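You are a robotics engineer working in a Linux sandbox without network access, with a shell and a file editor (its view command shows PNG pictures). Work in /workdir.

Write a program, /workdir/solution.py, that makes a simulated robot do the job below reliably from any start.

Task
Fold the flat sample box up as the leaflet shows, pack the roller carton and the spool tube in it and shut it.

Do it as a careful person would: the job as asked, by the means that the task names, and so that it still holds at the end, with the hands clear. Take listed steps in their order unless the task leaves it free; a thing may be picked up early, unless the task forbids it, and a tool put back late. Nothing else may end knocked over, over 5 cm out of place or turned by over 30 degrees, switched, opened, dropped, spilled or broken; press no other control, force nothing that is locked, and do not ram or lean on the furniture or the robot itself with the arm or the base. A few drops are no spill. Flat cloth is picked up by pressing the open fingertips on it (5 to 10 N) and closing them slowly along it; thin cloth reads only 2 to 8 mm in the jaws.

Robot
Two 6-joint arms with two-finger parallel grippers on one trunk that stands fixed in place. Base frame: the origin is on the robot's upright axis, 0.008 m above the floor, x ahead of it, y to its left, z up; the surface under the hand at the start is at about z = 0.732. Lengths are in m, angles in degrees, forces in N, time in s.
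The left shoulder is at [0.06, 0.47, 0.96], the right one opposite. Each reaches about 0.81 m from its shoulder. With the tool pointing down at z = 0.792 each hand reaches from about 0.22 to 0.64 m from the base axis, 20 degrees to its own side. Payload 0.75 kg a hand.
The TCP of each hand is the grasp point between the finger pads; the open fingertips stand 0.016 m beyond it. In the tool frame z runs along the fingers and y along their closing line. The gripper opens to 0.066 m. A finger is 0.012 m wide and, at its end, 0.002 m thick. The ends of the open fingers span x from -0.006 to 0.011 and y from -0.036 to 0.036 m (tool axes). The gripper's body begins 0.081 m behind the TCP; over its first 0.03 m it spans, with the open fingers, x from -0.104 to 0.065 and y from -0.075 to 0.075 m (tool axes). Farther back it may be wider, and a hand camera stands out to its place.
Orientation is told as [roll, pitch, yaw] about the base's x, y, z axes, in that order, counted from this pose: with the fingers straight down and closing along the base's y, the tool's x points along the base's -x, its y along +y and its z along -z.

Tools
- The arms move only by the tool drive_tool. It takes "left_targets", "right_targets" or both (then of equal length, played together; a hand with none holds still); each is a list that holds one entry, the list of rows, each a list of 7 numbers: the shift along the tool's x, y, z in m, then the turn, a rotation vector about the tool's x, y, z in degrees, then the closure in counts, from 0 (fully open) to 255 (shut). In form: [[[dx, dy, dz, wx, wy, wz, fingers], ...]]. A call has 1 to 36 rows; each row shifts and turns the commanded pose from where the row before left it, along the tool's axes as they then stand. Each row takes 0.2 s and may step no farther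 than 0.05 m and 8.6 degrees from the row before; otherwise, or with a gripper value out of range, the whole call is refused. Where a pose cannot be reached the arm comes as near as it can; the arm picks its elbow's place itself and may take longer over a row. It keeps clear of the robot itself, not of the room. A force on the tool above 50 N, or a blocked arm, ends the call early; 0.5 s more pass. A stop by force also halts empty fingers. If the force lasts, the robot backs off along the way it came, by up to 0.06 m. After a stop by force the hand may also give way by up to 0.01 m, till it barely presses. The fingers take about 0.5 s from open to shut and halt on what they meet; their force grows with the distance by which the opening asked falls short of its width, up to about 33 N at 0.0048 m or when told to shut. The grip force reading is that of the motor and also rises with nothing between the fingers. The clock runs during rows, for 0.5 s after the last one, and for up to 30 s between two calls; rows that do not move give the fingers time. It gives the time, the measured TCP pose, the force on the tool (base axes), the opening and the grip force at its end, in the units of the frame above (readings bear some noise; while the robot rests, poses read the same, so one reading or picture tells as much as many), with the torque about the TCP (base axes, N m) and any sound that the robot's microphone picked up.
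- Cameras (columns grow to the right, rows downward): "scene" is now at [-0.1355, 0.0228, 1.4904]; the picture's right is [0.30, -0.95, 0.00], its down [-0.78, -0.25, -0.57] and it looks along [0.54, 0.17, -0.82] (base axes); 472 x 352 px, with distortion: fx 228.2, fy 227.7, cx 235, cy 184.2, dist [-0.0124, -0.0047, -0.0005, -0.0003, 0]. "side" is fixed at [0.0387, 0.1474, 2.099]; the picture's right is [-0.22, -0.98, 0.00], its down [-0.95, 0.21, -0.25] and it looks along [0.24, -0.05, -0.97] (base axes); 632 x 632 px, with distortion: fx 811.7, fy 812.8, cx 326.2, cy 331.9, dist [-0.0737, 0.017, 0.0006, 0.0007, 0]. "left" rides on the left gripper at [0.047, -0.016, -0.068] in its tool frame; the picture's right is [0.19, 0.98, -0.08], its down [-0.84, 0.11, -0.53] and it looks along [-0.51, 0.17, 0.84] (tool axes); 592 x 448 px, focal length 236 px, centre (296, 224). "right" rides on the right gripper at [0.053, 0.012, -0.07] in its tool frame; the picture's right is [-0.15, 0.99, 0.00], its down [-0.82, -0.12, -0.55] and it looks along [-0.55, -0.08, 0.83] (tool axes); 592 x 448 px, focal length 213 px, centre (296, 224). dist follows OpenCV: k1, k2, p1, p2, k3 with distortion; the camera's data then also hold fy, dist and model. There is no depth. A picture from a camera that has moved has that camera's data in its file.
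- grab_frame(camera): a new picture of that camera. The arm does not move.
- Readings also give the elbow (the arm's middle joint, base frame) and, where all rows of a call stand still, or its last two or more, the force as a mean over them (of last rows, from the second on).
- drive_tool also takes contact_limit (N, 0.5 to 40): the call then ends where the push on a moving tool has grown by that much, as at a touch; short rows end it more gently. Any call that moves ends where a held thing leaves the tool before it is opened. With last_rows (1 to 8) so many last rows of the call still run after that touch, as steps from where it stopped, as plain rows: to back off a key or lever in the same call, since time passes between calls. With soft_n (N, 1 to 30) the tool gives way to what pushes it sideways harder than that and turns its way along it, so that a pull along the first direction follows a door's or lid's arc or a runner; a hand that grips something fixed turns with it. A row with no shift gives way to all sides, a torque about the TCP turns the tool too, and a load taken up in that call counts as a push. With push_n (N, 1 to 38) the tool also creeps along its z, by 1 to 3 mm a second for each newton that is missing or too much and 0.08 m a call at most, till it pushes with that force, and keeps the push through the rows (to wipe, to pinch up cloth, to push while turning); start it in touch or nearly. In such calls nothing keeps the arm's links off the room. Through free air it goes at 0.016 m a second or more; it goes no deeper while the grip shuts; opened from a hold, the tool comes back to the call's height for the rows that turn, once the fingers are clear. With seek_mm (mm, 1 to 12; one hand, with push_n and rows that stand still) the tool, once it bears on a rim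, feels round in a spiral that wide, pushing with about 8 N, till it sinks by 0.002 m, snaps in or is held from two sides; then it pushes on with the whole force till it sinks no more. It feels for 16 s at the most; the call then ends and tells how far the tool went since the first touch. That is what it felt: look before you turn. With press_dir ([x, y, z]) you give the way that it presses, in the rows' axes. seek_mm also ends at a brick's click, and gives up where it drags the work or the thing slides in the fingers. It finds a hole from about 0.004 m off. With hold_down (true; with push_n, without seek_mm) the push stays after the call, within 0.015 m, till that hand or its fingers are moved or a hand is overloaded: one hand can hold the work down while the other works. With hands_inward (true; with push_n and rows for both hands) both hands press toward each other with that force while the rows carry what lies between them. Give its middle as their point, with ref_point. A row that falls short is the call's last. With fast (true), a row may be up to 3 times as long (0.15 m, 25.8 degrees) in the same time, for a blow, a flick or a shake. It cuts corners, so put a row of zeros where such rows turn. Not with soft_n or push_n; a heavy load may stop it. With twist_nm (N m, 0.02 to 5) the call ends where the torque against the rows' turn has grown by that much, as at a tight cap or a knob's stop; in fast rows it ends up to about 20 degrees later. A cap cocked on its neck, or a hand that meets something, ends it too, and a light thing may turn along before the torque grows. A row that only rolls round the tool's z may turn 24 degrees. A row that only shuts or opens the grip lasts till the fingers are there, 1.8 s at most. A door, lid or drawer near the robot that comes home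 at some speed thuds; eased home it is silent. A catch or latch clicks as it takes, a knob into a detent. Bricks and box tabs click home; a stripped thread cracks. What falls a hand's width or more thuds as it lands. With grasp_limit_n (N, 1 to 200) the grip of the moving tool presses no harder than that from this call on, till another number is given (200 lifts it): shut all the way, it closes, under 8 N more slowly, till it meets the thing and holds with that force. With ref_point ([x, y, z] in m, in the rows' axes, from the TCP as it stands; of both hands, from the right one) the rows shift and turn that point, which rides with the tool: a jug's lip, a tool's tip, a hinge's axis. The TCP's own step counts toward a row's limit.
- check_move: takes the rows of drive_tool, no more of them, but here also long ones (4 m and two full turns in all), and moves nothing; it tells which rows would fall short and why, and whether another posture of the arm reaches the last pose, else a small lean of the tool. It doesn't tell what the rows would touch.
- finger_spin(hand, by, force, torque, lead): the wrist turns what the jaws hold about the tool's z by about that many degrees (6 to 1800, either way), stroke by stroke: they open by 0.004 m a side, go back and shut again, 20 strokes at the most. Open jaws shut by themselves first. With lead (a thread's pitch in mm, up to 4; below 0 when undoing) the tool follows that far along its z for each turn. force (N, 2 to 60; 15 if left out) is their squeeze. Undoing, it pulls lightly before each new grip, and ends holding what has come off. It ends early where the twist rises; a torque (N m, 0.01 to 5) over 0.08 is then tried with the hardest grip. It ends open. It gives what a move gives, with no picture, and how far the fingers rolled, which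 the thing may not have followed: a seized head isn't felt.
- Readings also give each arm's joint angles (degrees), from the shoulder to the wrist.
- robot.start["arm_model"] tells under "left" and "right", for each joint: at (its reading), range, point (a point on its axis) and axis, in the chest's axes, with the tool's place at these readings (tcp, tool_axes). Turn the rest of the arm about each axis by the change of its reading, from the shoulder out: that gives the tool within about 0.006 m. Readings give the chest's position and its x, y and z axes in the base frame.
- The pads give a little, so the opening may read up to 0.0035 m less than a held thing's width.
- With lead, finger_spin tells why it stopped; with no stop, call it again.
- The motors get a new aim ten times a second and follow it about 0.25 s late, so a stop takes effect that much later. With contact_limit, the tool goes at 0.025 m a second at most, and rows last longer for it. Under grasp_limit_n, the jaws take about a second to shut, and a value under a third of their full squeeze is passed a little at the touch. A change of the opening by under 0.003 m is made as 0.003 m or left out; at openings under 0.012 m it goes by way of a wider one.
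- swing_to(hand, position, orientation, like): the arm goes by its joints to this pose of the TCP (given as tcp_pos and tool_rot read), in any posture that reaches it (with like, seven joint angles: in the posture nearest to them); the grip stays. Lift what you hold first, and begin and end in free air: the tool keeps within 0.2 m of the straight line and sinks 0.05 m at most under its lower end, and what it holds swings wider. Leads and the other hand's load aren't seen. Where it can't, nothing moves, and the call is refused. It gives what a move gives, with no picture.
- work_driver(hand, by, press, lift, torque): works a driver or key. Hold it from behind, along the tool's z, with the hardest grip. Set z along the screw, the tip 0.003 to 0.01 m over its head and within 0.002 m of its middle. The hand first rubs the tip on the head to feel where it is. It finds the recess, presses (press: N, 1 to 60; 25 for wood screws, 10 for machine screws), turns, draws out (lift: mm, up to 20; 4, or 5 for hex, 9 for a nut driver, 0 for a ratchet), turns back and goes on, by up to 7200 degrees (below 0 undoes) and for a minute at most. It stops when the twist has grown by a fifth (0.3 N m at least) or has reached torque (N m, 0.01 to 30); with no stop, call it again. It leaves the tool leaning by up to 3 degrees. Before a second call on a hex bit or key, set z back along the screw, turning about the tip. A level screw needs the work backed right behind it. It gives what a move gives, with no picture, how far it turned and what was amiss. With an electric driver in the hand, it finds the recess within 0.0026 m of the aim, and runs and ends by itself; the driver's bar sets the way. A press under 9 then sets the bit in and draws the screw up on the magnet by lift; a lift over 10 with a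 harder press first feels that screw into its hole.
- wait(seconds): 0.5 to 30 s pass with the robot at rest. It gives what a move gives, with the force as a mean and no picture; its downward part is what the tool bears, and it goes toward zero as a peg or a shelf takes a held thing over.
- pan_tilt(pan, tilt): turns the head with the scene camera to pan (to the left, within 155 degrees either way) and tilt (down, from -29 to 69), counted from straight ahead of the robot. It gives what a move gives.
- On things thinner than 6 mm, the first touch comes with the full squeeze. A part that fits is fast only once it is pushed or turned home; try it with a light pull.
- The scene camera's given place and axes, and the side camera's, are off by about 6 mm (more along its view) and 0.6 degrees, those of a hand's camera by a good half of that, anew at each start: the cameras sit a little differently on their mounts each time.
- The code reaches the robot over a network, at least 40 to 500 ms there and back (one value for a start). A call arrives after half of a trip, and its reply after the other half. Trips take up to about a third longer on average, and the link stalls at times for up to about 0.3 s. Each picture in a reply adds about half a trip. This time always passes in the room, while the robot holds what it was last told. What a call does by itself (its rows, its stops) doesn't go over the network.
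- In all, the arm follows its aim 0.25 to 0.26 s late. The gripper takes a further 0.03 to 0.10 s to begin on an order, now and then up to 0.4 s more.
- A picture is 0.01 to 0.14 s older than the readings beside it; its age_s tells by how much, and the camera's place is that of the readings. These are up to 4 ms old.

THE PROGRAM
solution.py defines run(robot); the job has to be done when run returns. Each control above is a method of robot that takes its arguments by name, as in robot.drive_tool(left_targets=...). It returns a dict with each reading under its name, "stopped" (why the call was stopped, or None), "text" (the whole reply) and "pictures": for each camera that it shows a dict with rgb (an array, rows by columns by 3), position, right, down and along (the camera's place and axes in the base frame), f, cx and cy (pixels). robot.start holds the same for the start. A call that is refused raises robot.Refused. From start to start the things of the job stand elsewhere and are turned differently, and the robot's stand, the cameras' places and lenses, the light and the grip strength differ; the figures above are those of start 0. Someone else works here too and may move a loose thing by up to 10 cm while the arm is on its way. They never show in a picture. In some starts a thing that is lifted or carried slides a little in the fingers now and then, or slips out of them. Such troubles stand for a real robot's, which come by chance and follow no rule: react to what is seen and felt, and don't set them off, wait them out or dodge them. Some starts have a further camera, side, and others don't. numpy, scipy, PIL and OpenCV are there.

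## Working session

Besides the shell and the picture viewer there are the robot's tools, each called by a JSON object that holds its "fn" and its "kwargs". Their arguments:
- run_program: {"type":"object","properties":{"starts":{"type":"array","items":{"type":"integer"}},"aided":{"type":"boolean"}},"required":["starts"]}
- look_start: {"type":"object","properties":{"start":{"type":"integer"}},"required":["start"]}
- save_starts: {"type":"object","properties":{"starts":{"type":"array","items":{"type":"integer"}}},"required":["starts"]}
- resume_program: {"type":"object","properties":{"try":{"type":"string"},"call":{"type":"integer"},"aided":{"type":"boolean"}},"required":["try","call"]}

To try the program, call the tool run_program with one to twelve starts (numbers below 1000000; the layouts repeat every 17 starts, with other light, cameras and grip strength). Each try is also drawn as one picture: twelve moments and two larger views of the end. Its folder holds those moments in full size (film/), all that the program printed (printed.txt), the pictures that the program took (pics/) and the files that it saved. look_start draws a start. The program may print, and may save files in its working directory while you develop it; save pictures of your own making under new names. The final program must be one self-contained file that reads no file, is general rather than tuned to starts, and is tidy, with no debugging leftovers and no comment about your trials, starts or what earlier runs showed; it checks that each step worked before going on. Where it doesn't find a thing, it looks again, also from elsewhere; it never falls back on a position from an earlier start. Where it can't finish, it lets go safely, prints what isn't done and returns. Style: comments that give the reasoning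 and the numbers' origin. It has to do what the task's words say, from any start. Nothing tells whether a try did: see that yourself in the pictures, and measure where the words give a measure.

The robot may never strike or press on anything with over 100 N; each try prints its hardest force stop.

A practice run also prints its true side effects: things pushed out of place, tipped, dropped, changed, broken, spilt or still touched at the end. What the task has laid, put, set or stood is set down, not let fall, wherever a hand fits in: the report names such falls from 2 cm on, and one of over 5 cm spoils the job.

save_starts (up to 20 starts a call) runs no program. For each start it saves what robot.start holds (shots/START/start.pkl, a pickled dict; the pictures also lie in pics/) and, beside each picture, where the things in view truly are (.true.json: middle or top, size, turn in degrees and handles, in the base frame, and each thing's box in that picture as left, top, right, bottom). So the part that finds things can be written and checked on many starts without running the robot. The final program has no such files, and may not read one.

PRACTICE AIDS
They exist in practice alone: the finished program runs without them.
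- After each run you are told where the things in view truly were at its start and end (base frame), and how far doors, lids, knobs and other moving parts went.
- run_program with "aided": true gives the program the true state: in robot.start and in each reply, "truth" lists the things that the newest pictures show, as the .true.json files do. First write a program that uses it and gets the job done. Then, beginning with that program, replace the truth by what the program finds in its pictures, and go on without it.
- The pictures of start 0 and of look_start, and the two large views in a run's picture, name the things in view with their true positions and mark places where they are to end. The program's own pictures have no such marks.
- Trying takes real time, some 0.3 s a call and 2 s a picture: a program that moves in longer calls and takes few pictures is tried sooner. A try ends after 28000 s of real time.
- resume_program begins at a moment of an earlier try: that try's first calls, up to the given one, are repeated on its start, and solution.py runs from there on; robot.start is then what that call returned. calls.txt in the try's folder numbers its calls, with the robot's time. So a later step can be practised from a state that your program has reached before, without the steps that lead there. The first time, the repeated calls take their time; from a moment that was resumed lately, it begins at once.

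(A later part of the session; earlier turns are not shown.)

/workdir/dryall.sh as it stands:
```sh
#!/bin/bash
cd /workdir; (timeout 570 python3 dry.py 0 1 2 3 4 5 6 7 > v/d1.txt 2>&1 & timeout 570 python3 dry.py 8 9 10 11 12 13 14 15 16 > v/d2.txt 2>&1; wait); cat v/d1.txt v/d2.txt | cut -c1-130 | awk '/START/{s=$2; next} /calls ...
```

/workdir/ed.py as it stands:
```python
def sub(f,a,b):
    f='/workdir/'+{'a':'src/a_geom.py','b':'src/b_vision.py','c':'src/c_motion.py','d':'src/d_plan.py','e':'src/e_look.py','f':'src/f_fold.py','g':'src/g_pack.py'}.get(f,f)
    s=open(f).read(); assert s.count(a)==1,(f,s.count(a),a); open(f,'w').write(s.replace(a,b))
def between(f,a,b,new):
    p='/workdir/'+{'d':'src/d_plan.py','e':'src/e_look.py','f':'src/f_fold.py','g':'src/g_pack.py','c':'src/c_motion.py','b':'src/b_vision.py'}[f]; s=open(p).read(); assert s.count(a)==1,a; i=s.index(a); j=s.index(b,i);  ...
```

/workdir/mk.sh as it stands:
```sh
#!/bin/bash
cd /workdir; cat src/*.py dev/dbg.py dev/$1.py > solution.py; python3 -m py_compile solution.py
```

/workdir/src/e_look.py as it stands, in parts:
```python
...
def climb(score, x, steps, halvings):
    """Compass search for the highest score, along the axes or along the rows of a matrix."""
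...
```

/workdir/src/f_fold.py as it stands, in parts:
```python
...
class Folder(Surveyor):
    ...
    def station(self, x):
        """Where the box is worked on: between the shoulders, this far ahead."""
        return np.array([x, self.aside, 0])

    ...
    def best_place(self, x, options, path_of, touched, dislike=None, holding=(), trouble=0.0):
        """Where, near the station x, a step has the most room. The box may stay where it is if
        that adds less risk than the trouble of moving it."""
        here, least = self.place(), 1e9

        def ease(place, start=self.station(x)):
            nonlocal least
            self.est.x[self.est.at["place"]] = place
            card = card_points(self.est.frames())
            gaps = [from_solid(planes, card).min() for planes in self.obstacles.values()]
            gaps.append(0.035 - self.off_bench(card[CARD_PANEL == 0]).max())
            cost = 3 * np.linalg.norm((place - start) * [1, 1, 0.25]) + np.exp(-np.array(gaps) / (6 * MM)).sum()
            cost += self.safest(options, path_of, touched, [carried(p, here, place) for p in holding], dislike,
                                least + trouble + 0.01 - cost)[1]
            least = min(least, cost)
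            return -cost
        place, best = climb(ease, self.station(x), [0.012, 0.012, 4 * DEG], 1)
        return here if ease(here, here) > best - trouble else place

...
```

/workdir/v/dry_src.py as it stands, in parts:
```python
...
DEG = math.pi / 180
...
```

```bash
cd /workdir && cat src/d_plan.py
```

```text
# ---------------------------------------------------------------- keeping clear

def other(hand):
    return HANDS[hand == "left"]


def wires(corners, step=0.02):
    """Points along all edges of a convex body and across its faces."""
    pairs = {tuple(sorted(p)) for s in ConvexHull(corners).simplices for p in itertools.combinations(s, 2)}
    lines = [np.linspace(corners[a], corners[b], 2 + int(np.linalg.norm(corners[a] - corners[b]) / step))
             for a, b in pairs]
    return np.unique(np.vstack(lines).round(5), axis=0)


@functools.lru_cache(None)
def hand_shape(opening_mm):
    """The parts' planes, where each part's planes begin, and points on the hand above its tips."""
    parts = hand_parts(opening_mm * MM)
    planes = [solid(p) for p in parts]
    points = np.vstack([wires(p, 0.03) for p in parts])
    return np.vstack(planes), np.cumsum([0] + [len(p) for p in planes[:-1]]), points[points[:, 2] < -0.01]


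def hand_points(pose):
    return pose.tip + hand_shape(4 * round(pose.opening / (4 * MM)))[2] @ pose.axes.T


def from_hand(pose, points):
    """How far these points are from each part of the hand; the first four are the fingers."""
    planes, firsts, _ = hand_shape(4 * round(pose.opening / (4 * MM)))
    return np.maximum.reduceat(planes[:, :3] @ ((points - pose.tip) @ pose.axes).T + planes[:, 3:], firsts)


def from_solid(planes, points):
    return (points @ planes[:, :3].T + planes[:, 3]).max(1)


def card_samples():
    x, y = np.mgrid[-130:131:13, -295:176:13].reshape(2, -1) * MM
    panel = np.r_[panel_at(x, y), EDGE_PANEL[::3]]
    points = np.r_[np.c_[x, y, 0 * x], EDGE_POINT[::3]]
    return {name: points[panel == i] for i, name in enumerate(NAMES)}


CARD_POINTS = card_samples()
CARD_PANEL = np.repeat(range(len(NAMES)), [len(CARD_POINTS[name]) for name in NAMES])


def card_points(frames):
    return np.vstack([CARD_POINTS[name] @ frames[name][0].T + frames[name][1] for name in NAMES])


# Out of the other hand's way and of the head camera's view of the bench.
PARKED = {"left": Pose([0.28, 0.46, 0.98], DOWN, OPEN), "right": Pose([0.2, -0.3, 0.98], rz(30 * DEG) @ DOWN, OPEN)}


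class Planner(Rig):
    """Chooses among ways of doing a step the one with the most room all round."""

    def __init__(self, robot):
        super().__init__(robot)
        self.obstacles, self.busy = {}, "left"

    def place(self):
        """The box's x, y and yaw."""
        return self.est.x[self.est.at["place"]]

    def bench(self):
        return self.est.box_pose()[0][2] - CARD / 2

    def margins(self, hand, pose, frames, touched, partners):
        """The room left at a pose, in mm or degrees, the cheap checks first."""
        q = self.est.joints_for(hand, pose.tip, pose.axes, 1)
        wrist = pose.tip - (WRIST_TO_TCP + TIP) * pose.axes[:, 2]
        beyond = np.linalg.norm(wrist - SHOULDER[hand]) - UPPER_ARM - FOREARM
        yield "reach", 2 * (81 - q[1] / DEG) if beyond < 0 else -beyond / MM - 10
        # A nearly straight wrist would need fast rolls of the forearm.
        yield "wrist", min(172 - abs(q[3]) / DEG, 172 - abs(q[5]) / DEG, q[4] / DEG - 10, 124 - q[4] / DEG)
        points = hand_points(pose)
        forearm = np.linspace(wrist, forward(hand, q)[3][2], 7)
        yield "bench", 2 * (points[:, 2].min() - self.bench()) / MM
        # The robot halts of itself 20 mm short of its own body.
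        yield "deck", 2 * (min(from_solid(DECK, points).min(), from_solid(DECK, forearm).min() - 0.04) / MM - 20)
        for name, planes in self.obstacles.items():
            if name not in touched:
                yield name, min(from_solid(planes, points).min(), from_solid(planes, forearm).min() - 0.045) / MM
        for partner in partners:
            its_forearm = np.linspace(*forward(other(hand), inverse(other(hand), partner.tip, partner.axes))[3][2:4], 7)
            yield "other hand", min(from_hand(partner, points).min(), from_hand(pose, hand_points(partner)).min(),
                                    from_hand(partner, forearm).min() - 0.04,
                                    from_hand(pose, its_forearm).min() - 0.04) / MM - 15
        gaps = from_hand(pose, card_points(frames))
        gaps[:4, np.isin(CARD_PANEL, [i for i, name in enumerate(NAMES) if name in touched])] = np.inf
        yield "card", 2 * (gaps.min() - CARD / 2) / MM

    def risk(self, hand, path, touched=(), partners=(), limit=np.inf):
        """Of a path of (pose, frames): 1 where a margin is used up, 0.1 where 18 are left."""
        joints = np.array([inverse(hand, pose.tip, pose.axes) for pose, _ in path])
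        if len(path) > 1 and abs(np.diff(joints, axis=0)).max() > 100 * DEG:
            return np.inf
        worst = {}
        for pose, frames in path[-1:] + path[:-1]:
            for name, margin in self.margins(hand, pose, frames, touched, partners):
                worst[name] = max(worst.get(name, 0), math.exp(min(-margin / 8, 20)))
                if sum(worst.values()) > limit:
                    return np.inf
        return sum(worst.values())

    def safest(self, options, path_of, touched, partners, dislike, limit):
        """The option, a tuple that begins with the hand, whose path runs the least risk; and that risk."""
        best = None
        dislike = dislike or (lambda *option: 0)
        for option in sorted(options, key=lambda o: dislike(*o)):
            extra = dislike(*option)
            if extra >= limit:
                break
            cost = extra + self.risk(option[0], path_of(*option), touched, partners, limit - extra)
            if cost < limit:
                best, limit = option, cost
        return best, limit

    def choose(self, what, options, path_of, touched=(), partners=(), dislike=None, limit=2.5):
        best, _ = self.safest(options, path_of, touched, partners, dislike, limit)
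        if best is None:
            raise Cramped("there is no room to " + what)
        return best

    def travel(self, hand, goal, touched=()):
        """Through free air by the joints, over what is in the way or round it."""
        if np.linalg.norm(self.lag(hand)) > 0.015:
            self.arms[hand].aim, self.arms[hand].lost = Pose(*self.est.hand_pose(hand), self.aim(hand).opening), True
        if self.arms[hand].lost:
            self.swing(hand, self.aim(hand).but(0.02 * EZ))
        start, frames = self.aim(hand).but(), self.est.frames()
        goal = goal.but(opening=start.opening if goal.opening is None else goal.opening)

        def way(up, back, fineness):
            stops = [start] + [p.but(up * EZ + back * unit((SHOULDER[hand] - p.tip) * [0.3, 1, 0]))
                               for p in (start, goal) if up or back] + [goal]
            joints = [self.est.joints_for(hand, p.tip, p.axes) for p in stops]
            poses = []
            for a, b, qa, qb in zip(stops, stops[1:], joints, joints[1:]):
                speeds = np.array([jacobian(hand, q) @ (qb - qa) for q in np.linspace(qa, qb, 4)])
                count = 1 + int(fineness * max(np.linalg.norm(speeds[:, :3], axis=1).max() / 0.035,
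                                               np.linalg.norm(speeds[:, 3:], axis=1).max() / (6.5 * DEG),
                                               abs(qb - qa).max() / (12 * DEG)))
                poses += [Pose(*self.est.hand_pose(hand, qa + k * (qb - qa)), a.toward(b, k).opening)
                          for k in np.arange(1, count + 1) / count]
            return poses
        _, up, back = self.choose(
            "move the " + hand + " hand", itertools.product([hand], (0, 0.04, 0.09, 0.15), (0, 0.08, 0.16)),
            lambda _, up, back: [(p, frames) for p in way(up, back, 0.7)], touched, [self.aim(other(hand))],
            lambda _, up, back: 0.5 * (up + back), 6)
        self.drive({hand: way(up, back, 1) + [goal] * 2})

    def park(self, hand):
        if self.aim(hand).push.any():
            self.withdraw(hand, 0.07)
        if np.linalg.norm(self.aim(hand).tip - PARKED[hand].tip) > 0.01:
            self.travel(hand, PARKED[hand])

    def take_turn(self, hand):
        self.park(other(hand))
        self.busy = hand

    def withdraw(self, hand, distance=0.05, opening=None):
        """Opens the fingers, if an opening is given, and draws them back along themselves."""
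        eased = [self.aim(hand).but()] * 3 * bool(self.aim(hand).push.any())
        pose = self.aim(hand).but(opening=opening)
        self.move(0.06, grasp_limit_n=HARD, **{hand: eased + [pose] * 3 + [pose.back(distance)]})
```

```bash
cd /workdir && cat src/c_motion.py; cat dry.py; cat dev/full.py; cat sum.py
```

```text
# ---------------------------------------------------------------- moving

OPEN, SHUT = 0.066, 0.0
HARD = 200               # the grip limit that lifts the limit


class Stuck(Exception):
    """A step that cannot be done, or that has failed."""


class Cramped(Stuck):
    """A move for which there is no room."""


class Pose:
    """Where a hand's fingertips are to be, their opening (None: as before), and the force in N
    with which they are to bear on what they touch."""

    def __init__(self, tip, axes, opening=None, push=(0, 0, 0)):
        self.tip, self.axes = np.array(tip, float), axes
        self.opening, self.push = opening, np.array(push, float)

    def but(self, shift=(0, 0, 0), opening=None, push=(0, 0, 0)):
        return Pose(self.tip + shift, self.axes, self.opening if opening is None else opening, push)

    def back(self, distance):
        return self.but(-distance * self.axes[:, 2])

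    def toward(self, other, share):
        return Pose(self.tip + share * (other.tip - self.tip),
                    self.axes @ rot(share * rotvec(self.axes.T @ other.axes)),
                    self.opening + share * (other.opening - self.opening),
                    self.push + share * (other.push - self.push))


def on_panel(frame, point, axes, opening, finger=0):
    """The pose that puts the middle of one finger's end (+1 or -1; 0: midway between the two)
    at a point of a panel. Point (mm) and tool axes are given as on the flat blank."""
    R, t = frame
    middle = np.array([3.4 * MM, finger * opening / 2, 0])
    return Pose(t + R @ (np.array(point) * MM - axes @ middle), R @ axes, opening)


class Arm:
    """Turns wanted joint angles into commands. A joint with friction stays behind its command
    by a fixed angle, on the side that it came from, so the command is given that much lead."""

    # From readings against commands: the droop and the friction both grow with a joint's load.
    DROOP = np.array([0, 0.87, 0.35, 0.3, 0.3, 0]) * DEG
    LAG = np.array([0.06, 0, 0, 0.1, 0.22, 0.12]) * DEG
    LAG_BY_LOAD = np.array([0, 0.55, 0.35, 0, 0, 0]) * DEG
    STIFFNESS = np.array([130, 450, 400, 40, 100, 20.0])          # N m a radian, from pressing

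    def __init__(self, hand, q, pose):
        self.hand, self.aim = hand, pose
        self.restart(q)

    def restart(self, q):
        """A stop makes the measured pose the command, from which the arm then sinks a little."""
        self.wanted, self.lost = q, True
        self.way = np.clip(3 * weight_torques(self.hand, q), -1, 1) * (self.DROOP > 0)
        self.command = q + self.lead(q)

    def lead(self, q):
        load = weight_torques(self.hand, q)
        return (self.LAG + self.LAG_BY_LOAD * abs(load)) * self.way - self.DROOP * load

    def row(self, q, pose):
        """The drive row that leads to these joint readings."""
        self.way = np.clip(self.way + wrap(q - self.wanted) / (0.1 * DEG), -1, 1)
        p0, R0 = forward(self.hand, self.command)[:2]
        self.aim, self.wanted = pose, q
        self.command = q + self.lead(q) + jacobian(self.hand, q)[:3].T @ pose.push / self.STIFFNESS
        self.command[4] = min(self.command[4], 124.5 * DEG)       # the wrist's end would stop both arms
        p1, R1 = forward(self.hand, self.command)[:2]
        shift, turn = (p1 - TIP * R1[:, 2]) - (p0 - TIP * R0[:, 2]), rotvec(R0.T @ R1)
        # What a row cannot hold is left to the next one.
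        excess = max(np.linalg.norm(shift) / 0.049, np.linalg.norm(turn) / (8.5 * DEG))
        if excess > 1:
            shift, turn = shift / excess, turn / excess
            self.command = inverse(self.hand, p0 + shift + TIP * R0 @ (rot(turn)[:, 2] - EZ), R0 @ rot(turn))
        counts = round(255 * (1 - min(max(pose.opening / OPEN, 0), 1)))
        return [*map(float, shift @ R0), *map(float, turn / DEG), counts]


class Rig:
    """The robot together with the estimate: moves in true coordinates and takes pictures."""

    def __init__(self, robot):
        self.robot, self.sounds, self.force = robot, [], {}
        self.est = Estimate(robot.start)
        self.arms = {h: Arm(h, self.est.joints[h], Pose(*self.est.hand_pose(h), OPEN)) for h in HANDS}

    def call(self, tool, **arguments):
        reply = getattr(self.robot, tool)(**arguments)
        if "left_tcp_pos" in reply:
            self.sounds.append(reply.get("heard") or "")
            self.force = {hand: np.array(reply.get(hand + "_mean force", reply[hand + "_force"])) for hand in HANDS}
            self.est.take_readings(reply)
        return reply

    def aim(self, hand):
        return self.arms[hand].aim

    def tip(self, hand):
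        return self.est.hand_pose(hand)[0]

    def lag(self, hand):
        """How far the fingertips are from where they are to be."""
        return self.tip(hand) - self.aim(hand).tip

    def swing(self, hand, pose):
        """Goes by the joints, which also makes the commanded pose known exactly."""
        arm = self.arms[hand]
        q = self.est.joints_for(hand, pose.tip, pose.axes)
        tip, R = forward(hand, q)[:2]
        s = 1 if hand == "right" else -1
        like = np.array([s * q[0], q[1], 0, q[2], s * q[3], q[4], s * q[5]]) / DEG + [0, -11.3, 0, 11.3, 0, 0, 0]
        self.call("swing_to", hand=hand, position=(tip - TIP * R[:, 2]).tolist(), like=like.tolist(),
                  orientation=Rotation.from_matrix(R @ DOWN).as_euler("xyz", degrees=True).tolist())
        arm.way = np.sign(wrap(q - arm.wanted))
        arm.aim, arm.wanted, arm.command = pose.but(opening=arm.aim.opening), q, q
        arm.lost = False

    def move(self, speed=0.1, rest=0, **paths):
        """Leads each named hand through its poses (one, or a list), the hands in step, at this
        speed in m/s; then rests for so many rows."""
        options = {k: paths.pop(k) for k in list(paths) if k not in HANDS}
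        paths = {h: p if isinstance(p, list) else [p] for h, p in paths.items()}
        steps = {h: [] for h in paths}
        now = {h: self.aim(h) for h in paths}
        for k in range(max(map(len, paths.values()))):
            goal = {h: p[min(k, len(p) - 1)] for h, p in paths.items()}
            goal = {h: Pose(g.tip, g.axes, now[h].opening if g.opening is None else g.opening, g.push)
                    for h, g in goal.items()}
            count = math.ceil(max(max(np.linalg.norm(goal[h].tip - now[h].tip) / (0.2 * speed),
                                      np.linalg.norm(rotvec(now[h].axes.T @ goal[h].axes))
                                      / min(5.5 * DEG, speed * 2), 0.5) for h in paths))
            for h in paths:
                if now[h].opening == SHUT < goal[h].opening:
                    now[h] = now[h].but(opening=self.est.opening[h], push=now[h].push)
                steps[h] += [now[h].toward(goal[h], (i + 1) / count) for i in range(count)]
            now = goal
        self.drive({h: s + s[-1:] * rest for h, s in steps.items()}, **options)

    def drive(self, steps, go_on=6, **options):
        """Plays the steps. The robot also stops when card that both fingers touched gives way,
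        or when a load keeps the hand 3 degrees off its row; that is gone on from so many times."""
        while any(steps.values()):
            rows = {h + "_targets": [[self.arms[h].row(self.est.joints_for(h, p.tip, p.axes), p) for p in s[:36]]]
                    for h, s in steps.items()}
            reply, done = self.call("drive_tool", **rows, **options), 36
            stopped = reply["stopped"] or next((text for key, text in reply.items() if "out of reach" in key), None)
            if stopped:
                for hand in HANDS:
                    self.arms[hand].restart(self.est.joints[hand])
                row, go_on = re.search(r"row (\d+).*(held thing|short by 0.0 m)", stopped), go_on - 1
                if not row or go_on < 0:
                    for hand in steps:
                        self.arms[hand].aim = Pose(*self.est.hand_pose(hand), self.aim(hand).opening)
                    raise Stuck(stopped)
                count, done = max(map(len, steps.values())), max(int(row[1]) - 2, 0)
                steps = {h: steps.get(h, [self.aim(h)] * count) for h in HANDS}
            steps = {h: s[done:] for h, s in steps.items()}

    def picture(self, camera):
        pic = Picture(camera, self.call("grab_frame", camera=camera)["pictures"][camera])
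        self.est.attach(pic)
        return pic
"""dry.py start... : kinematic dry run; things are found in the start's own scene picture, creases go as expected"""
import sys,glob,pickle,time,traceback
src=''.join(open(f).read() for f in sorted(glob.glob('/workdir/src/*.py')))
open('/workdir/v/dry_src.py','w').write(src); exec(compile(src,'/workdir/v/dry_src.py','exec'))
from util import truth
V='-v' in sys.argv
class Fake:
    class Refused(Exception): pass
    def __init__(s,i):
        s.start=pickle.load(open('/workdir/shots/%d/start.pkl'%i,'rb')); s.r={k:v for k,v in s.start.items() if k not in('pictures','truth')}; s.r['stopped']=None; s.r['heard']='click'; s.n=0; s.t=0; s.width=CARD
    def reply(s): s.n+=1; s.t+=.8; return dict(s.r)
    def swing_to(s,hand,position,orientation,like): s.r[hand+'_tcp_pos']=position; s.r[hand+'_tool_rot']=orientation; return s.reply()
    def wait(s,seconds): s.t+=seconds; return s.reply()
    def pan_tilt(s,**k): return s.reply()
    def drive_tool(s,**k):
        assert len({len(k[h+'_targets'][0]) for h in HANDS if h+'_targets' in k})==1
        for h in HANDS:
            if h+'_targets' not in k: continue
            p=np.array(s.r[h+'_tcp_pos']); R=Rotation.from_euler('xyz',s.r[h+'_tool_rot'],degrees=True).as_matrix()@DOWN
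            for row in k[h+'_targets'][0]:
                if np.linalg.norm(row[:3])>.05 or np.linalg.norm(row[3:6])>8.6: raise s.Refused('row %.3f %.1f'%(np.linalg.norm(row[:3]),np.linalg.norm(row[3:6])))
                p=p+R@row[:3]; R=R@rot(np.array(row[3:6])*DEG)
            s.t+=.2*len(k[h+'_targets'][0])
            s.r[h+'_tcp_pos']=p.tolist(); s.r[h+'_tool_rot']=Rotation.from_matrix(R@DOWN).as_euler('xyz',degrees=True).tolist()
            s.r[h+'_gripper_width']=max(OPEN*(1-row[6]/255),.05 if getattr(s,'lev',0) and row[6]<250 else s.width)
        return s.reply()
class Dry(Job):
    pics=0
    def choose_station(s):
        import os
        Job.choose_station(s)
        if 'ST' in os.environ: s.aside=eval(os.environ['ST'])
    def lag(s,h): return 0*Job.lag(s,h)
    def slide(s,hand,place):
        if V: print('  ',s.k,'slide',hand,(place/[MM,MM,DEG]).round())
        s.slides+=' %d'%s.k; Job.slide(s,hand,place)
    slides=''
    def view(s,c): s.pics+=1
    def look(s,*c): s.pics+=len(c)
    def try_fit(s,v,least=0): return 1
    def make_out(s,v): return True
    def match_silhouettes(s,*a): pass
    def find_item(s,n,v): return True
    def calibrate(s,hand,ways):
        s.take_turn(hand)
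        for way in ways:
            middle,axes=s.est.box_pose(); s.go_and_view(hand,middle+axes[:,1]*(.04 if hand=='left' else -.07),*way); s.pics+=1
    def lever(s,*a):
        s.robot.lev=True
        try: return Job.lever(s,*a)
        finally: s.robot.lev=False
    def carry(s,name,*a):
        s.robot.width=ITEMS[name][1]
        try: Job.carry(s,name,*a)
        finally: s.robot.width=CARD
    def survey(s):
        pic=Picture('scene',s.robot.start['pictures']['scene']); s.est.attach(pic); view=View(pic,s.est)
        assert s.find_box(view,range(-180,180,6)) and Job.try_fit(s,[view])
        view=View(pic,s.est)
        foot,_=view.find_outline(view.pic.light/0.4,functools.partial(rim,LEAFLET,10),s.bench(),range(-90,91,6))
        s.obstacles['leaflet']=solid(placed(np.r_[LEAFLET,LEAFLET[:2]+[.19,0,0]],foot,s.bench()))
        s.bench_edges=bench_outline(view,placed(EDGE_POINT,s.place(),0),placed(card_outline(s.est,view.pic,.025)[1],s.place(),s.bench()),s.bench())
        for n in ITEMS: t=s.T[n]; s.put_item(n,np.array([*t['centre'][:2],t['yaw']*DEG]))
        for h in HANDS: s.swing(h,PARKED[h])
        s.calibrate('left',[(0.32,15,0),(0.24,30,-60),(0.22,15,30)])
    def choose(s,what,options,path_of,touched=(),partner=(),dislike=None,limit=2.5):
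        t0=time.process_time(); options=list(options)
        try: o=Job.choose(s,what,options,path_of,touched,partner,dislike,limit); bad=''
        except Stuck: o=Job.choose(s,what,options,path_of,touched,partner,dislike,1e12); bad='NO ROOM'
        m={}
        for p,f in path_of(*o):
            for n,v in s.margins(o[0],p,f,touched,partner): m[n]=min(m.get(n,99),v)
        if bad or min(m.values())<(0 if not V else 5) or V and not what.startswith(('move the','look from')):
            print('  ',s.k,bad,what,*(x if isinstance(x,(str,tuple,dict,type(None))) else '%g'%round(float(x),3) for x in o),'|',*('%s=%.0f'%nv for nv in m.items() if nv[1]<(15 if V else 5)),'%.0fs'%(time.process_time()-t0),flush=True)
        return o
for i in [int(a) for a in sys.argv[1:] if a.isdigit()]:
    t0=time.process_time(); job=Dry(Fake(i)); job.T=truth(i); print('START',i)
    for job.k,(name,step) in enumerate(job.steps()):
        try: step()
        except (Stuck,Fake.Refused) as e: print('  ',job.k,'STUCK',e,'>'.join(f.name for f in traceback.extract_tb(sys.exc_info()[2])[1:])); job.let_go()
        except Exception: print(traceback.format_exc()[-800:]); break
    job.let_go(); print('   calls',job.robot.n,'pics',job.pics,'t %.0f cpu %.0f'%(job.robot.t,time.process_time()-t0),'station',round(job.aside,3),job.slides,flush=True)
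Dev.allowed = 2
import sys,glob,re,os
ds=sorted(glob.glob('/workdir/runs/*')); n=int(sys.argv[1]) if len(sys.argv)>1 else 1
for d in ds[-n:]:
    if not os.path.exists(d+'/out.txt'): print(d,'no log'); continue
    o='== '+d.split('/')[-1]; c=0
    for l in open(d+'/out.txt'):
        l=l.rstrip(); m=re.match(r'(\d+) (dr|sw|wa) t\d+',l)
        if m:
            c=int(m[1])
            if '{' in l: o+=' <%d %s>'%(c,l[l.index('{')+1:][:70].replace("'",''))
        elif l.startswith('CHECKPOINT'): o+=' %s:%s'%(l.split()[1],l.split()[3])
        elif l.startswith('  plan'):
            if re.search(r'=-([3-9]|\d\d)',l.split('|')[-1]): o+='\n  %d %s'%(c,l.strip())
        elif l.startswith('  item'):
            if 'False' in l: o+=' ['+' '.join(l.split()[1:7])+']'
        elif l.startswith(('STEP','   fit','SystemError','EXC ^','      ')): pass
        elif l.strip(): o+='\n  '+l[:200]
    print(o if len(o)<1200 else o[:900]+' ... '+o[-300:])
```

```bash
cd /workdir && grep -n "place, best = climb(ease" src/f_fold.py && python3 - <<'E'
from ed import *
sub('f','''        place, best = climb(ease, self.station(x), [0.012, 0.012, 4 * DEG], 1)
''','''        steps = np.array([0.012, 0.012, 4 * DEG])
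        place, best = climb(ease, self.station(x), steps, 1)
        if best < -1:
            # Between the deck and the leaflet, the best place may lie beyond worse ones.
            around = self.station(x) + np.array(list(itertools.product((-4, -2, 0, 2), (-2.5, 0, 2.5), (-2.5, 0, 2.5)))) * steps
            place, best = climb(ease, max([place, *around], key=ease), steps, 1)
''')
E
./dryall.sh
```

```text
115:        place, best = climb(ease, self.station(x), [0.012, 0.012, 4 * DEG], 1)
2:   11  carry the spool tube left (-1, 15, -12, 0) 0 0 | reach=-2 roller carton=1 0s
5:   12  move the right hand right 0.09 0.08 | leaflet=-0 0s
```

```bash
cd /workdir && ./mk.sh full
```

```text
(no output)
```

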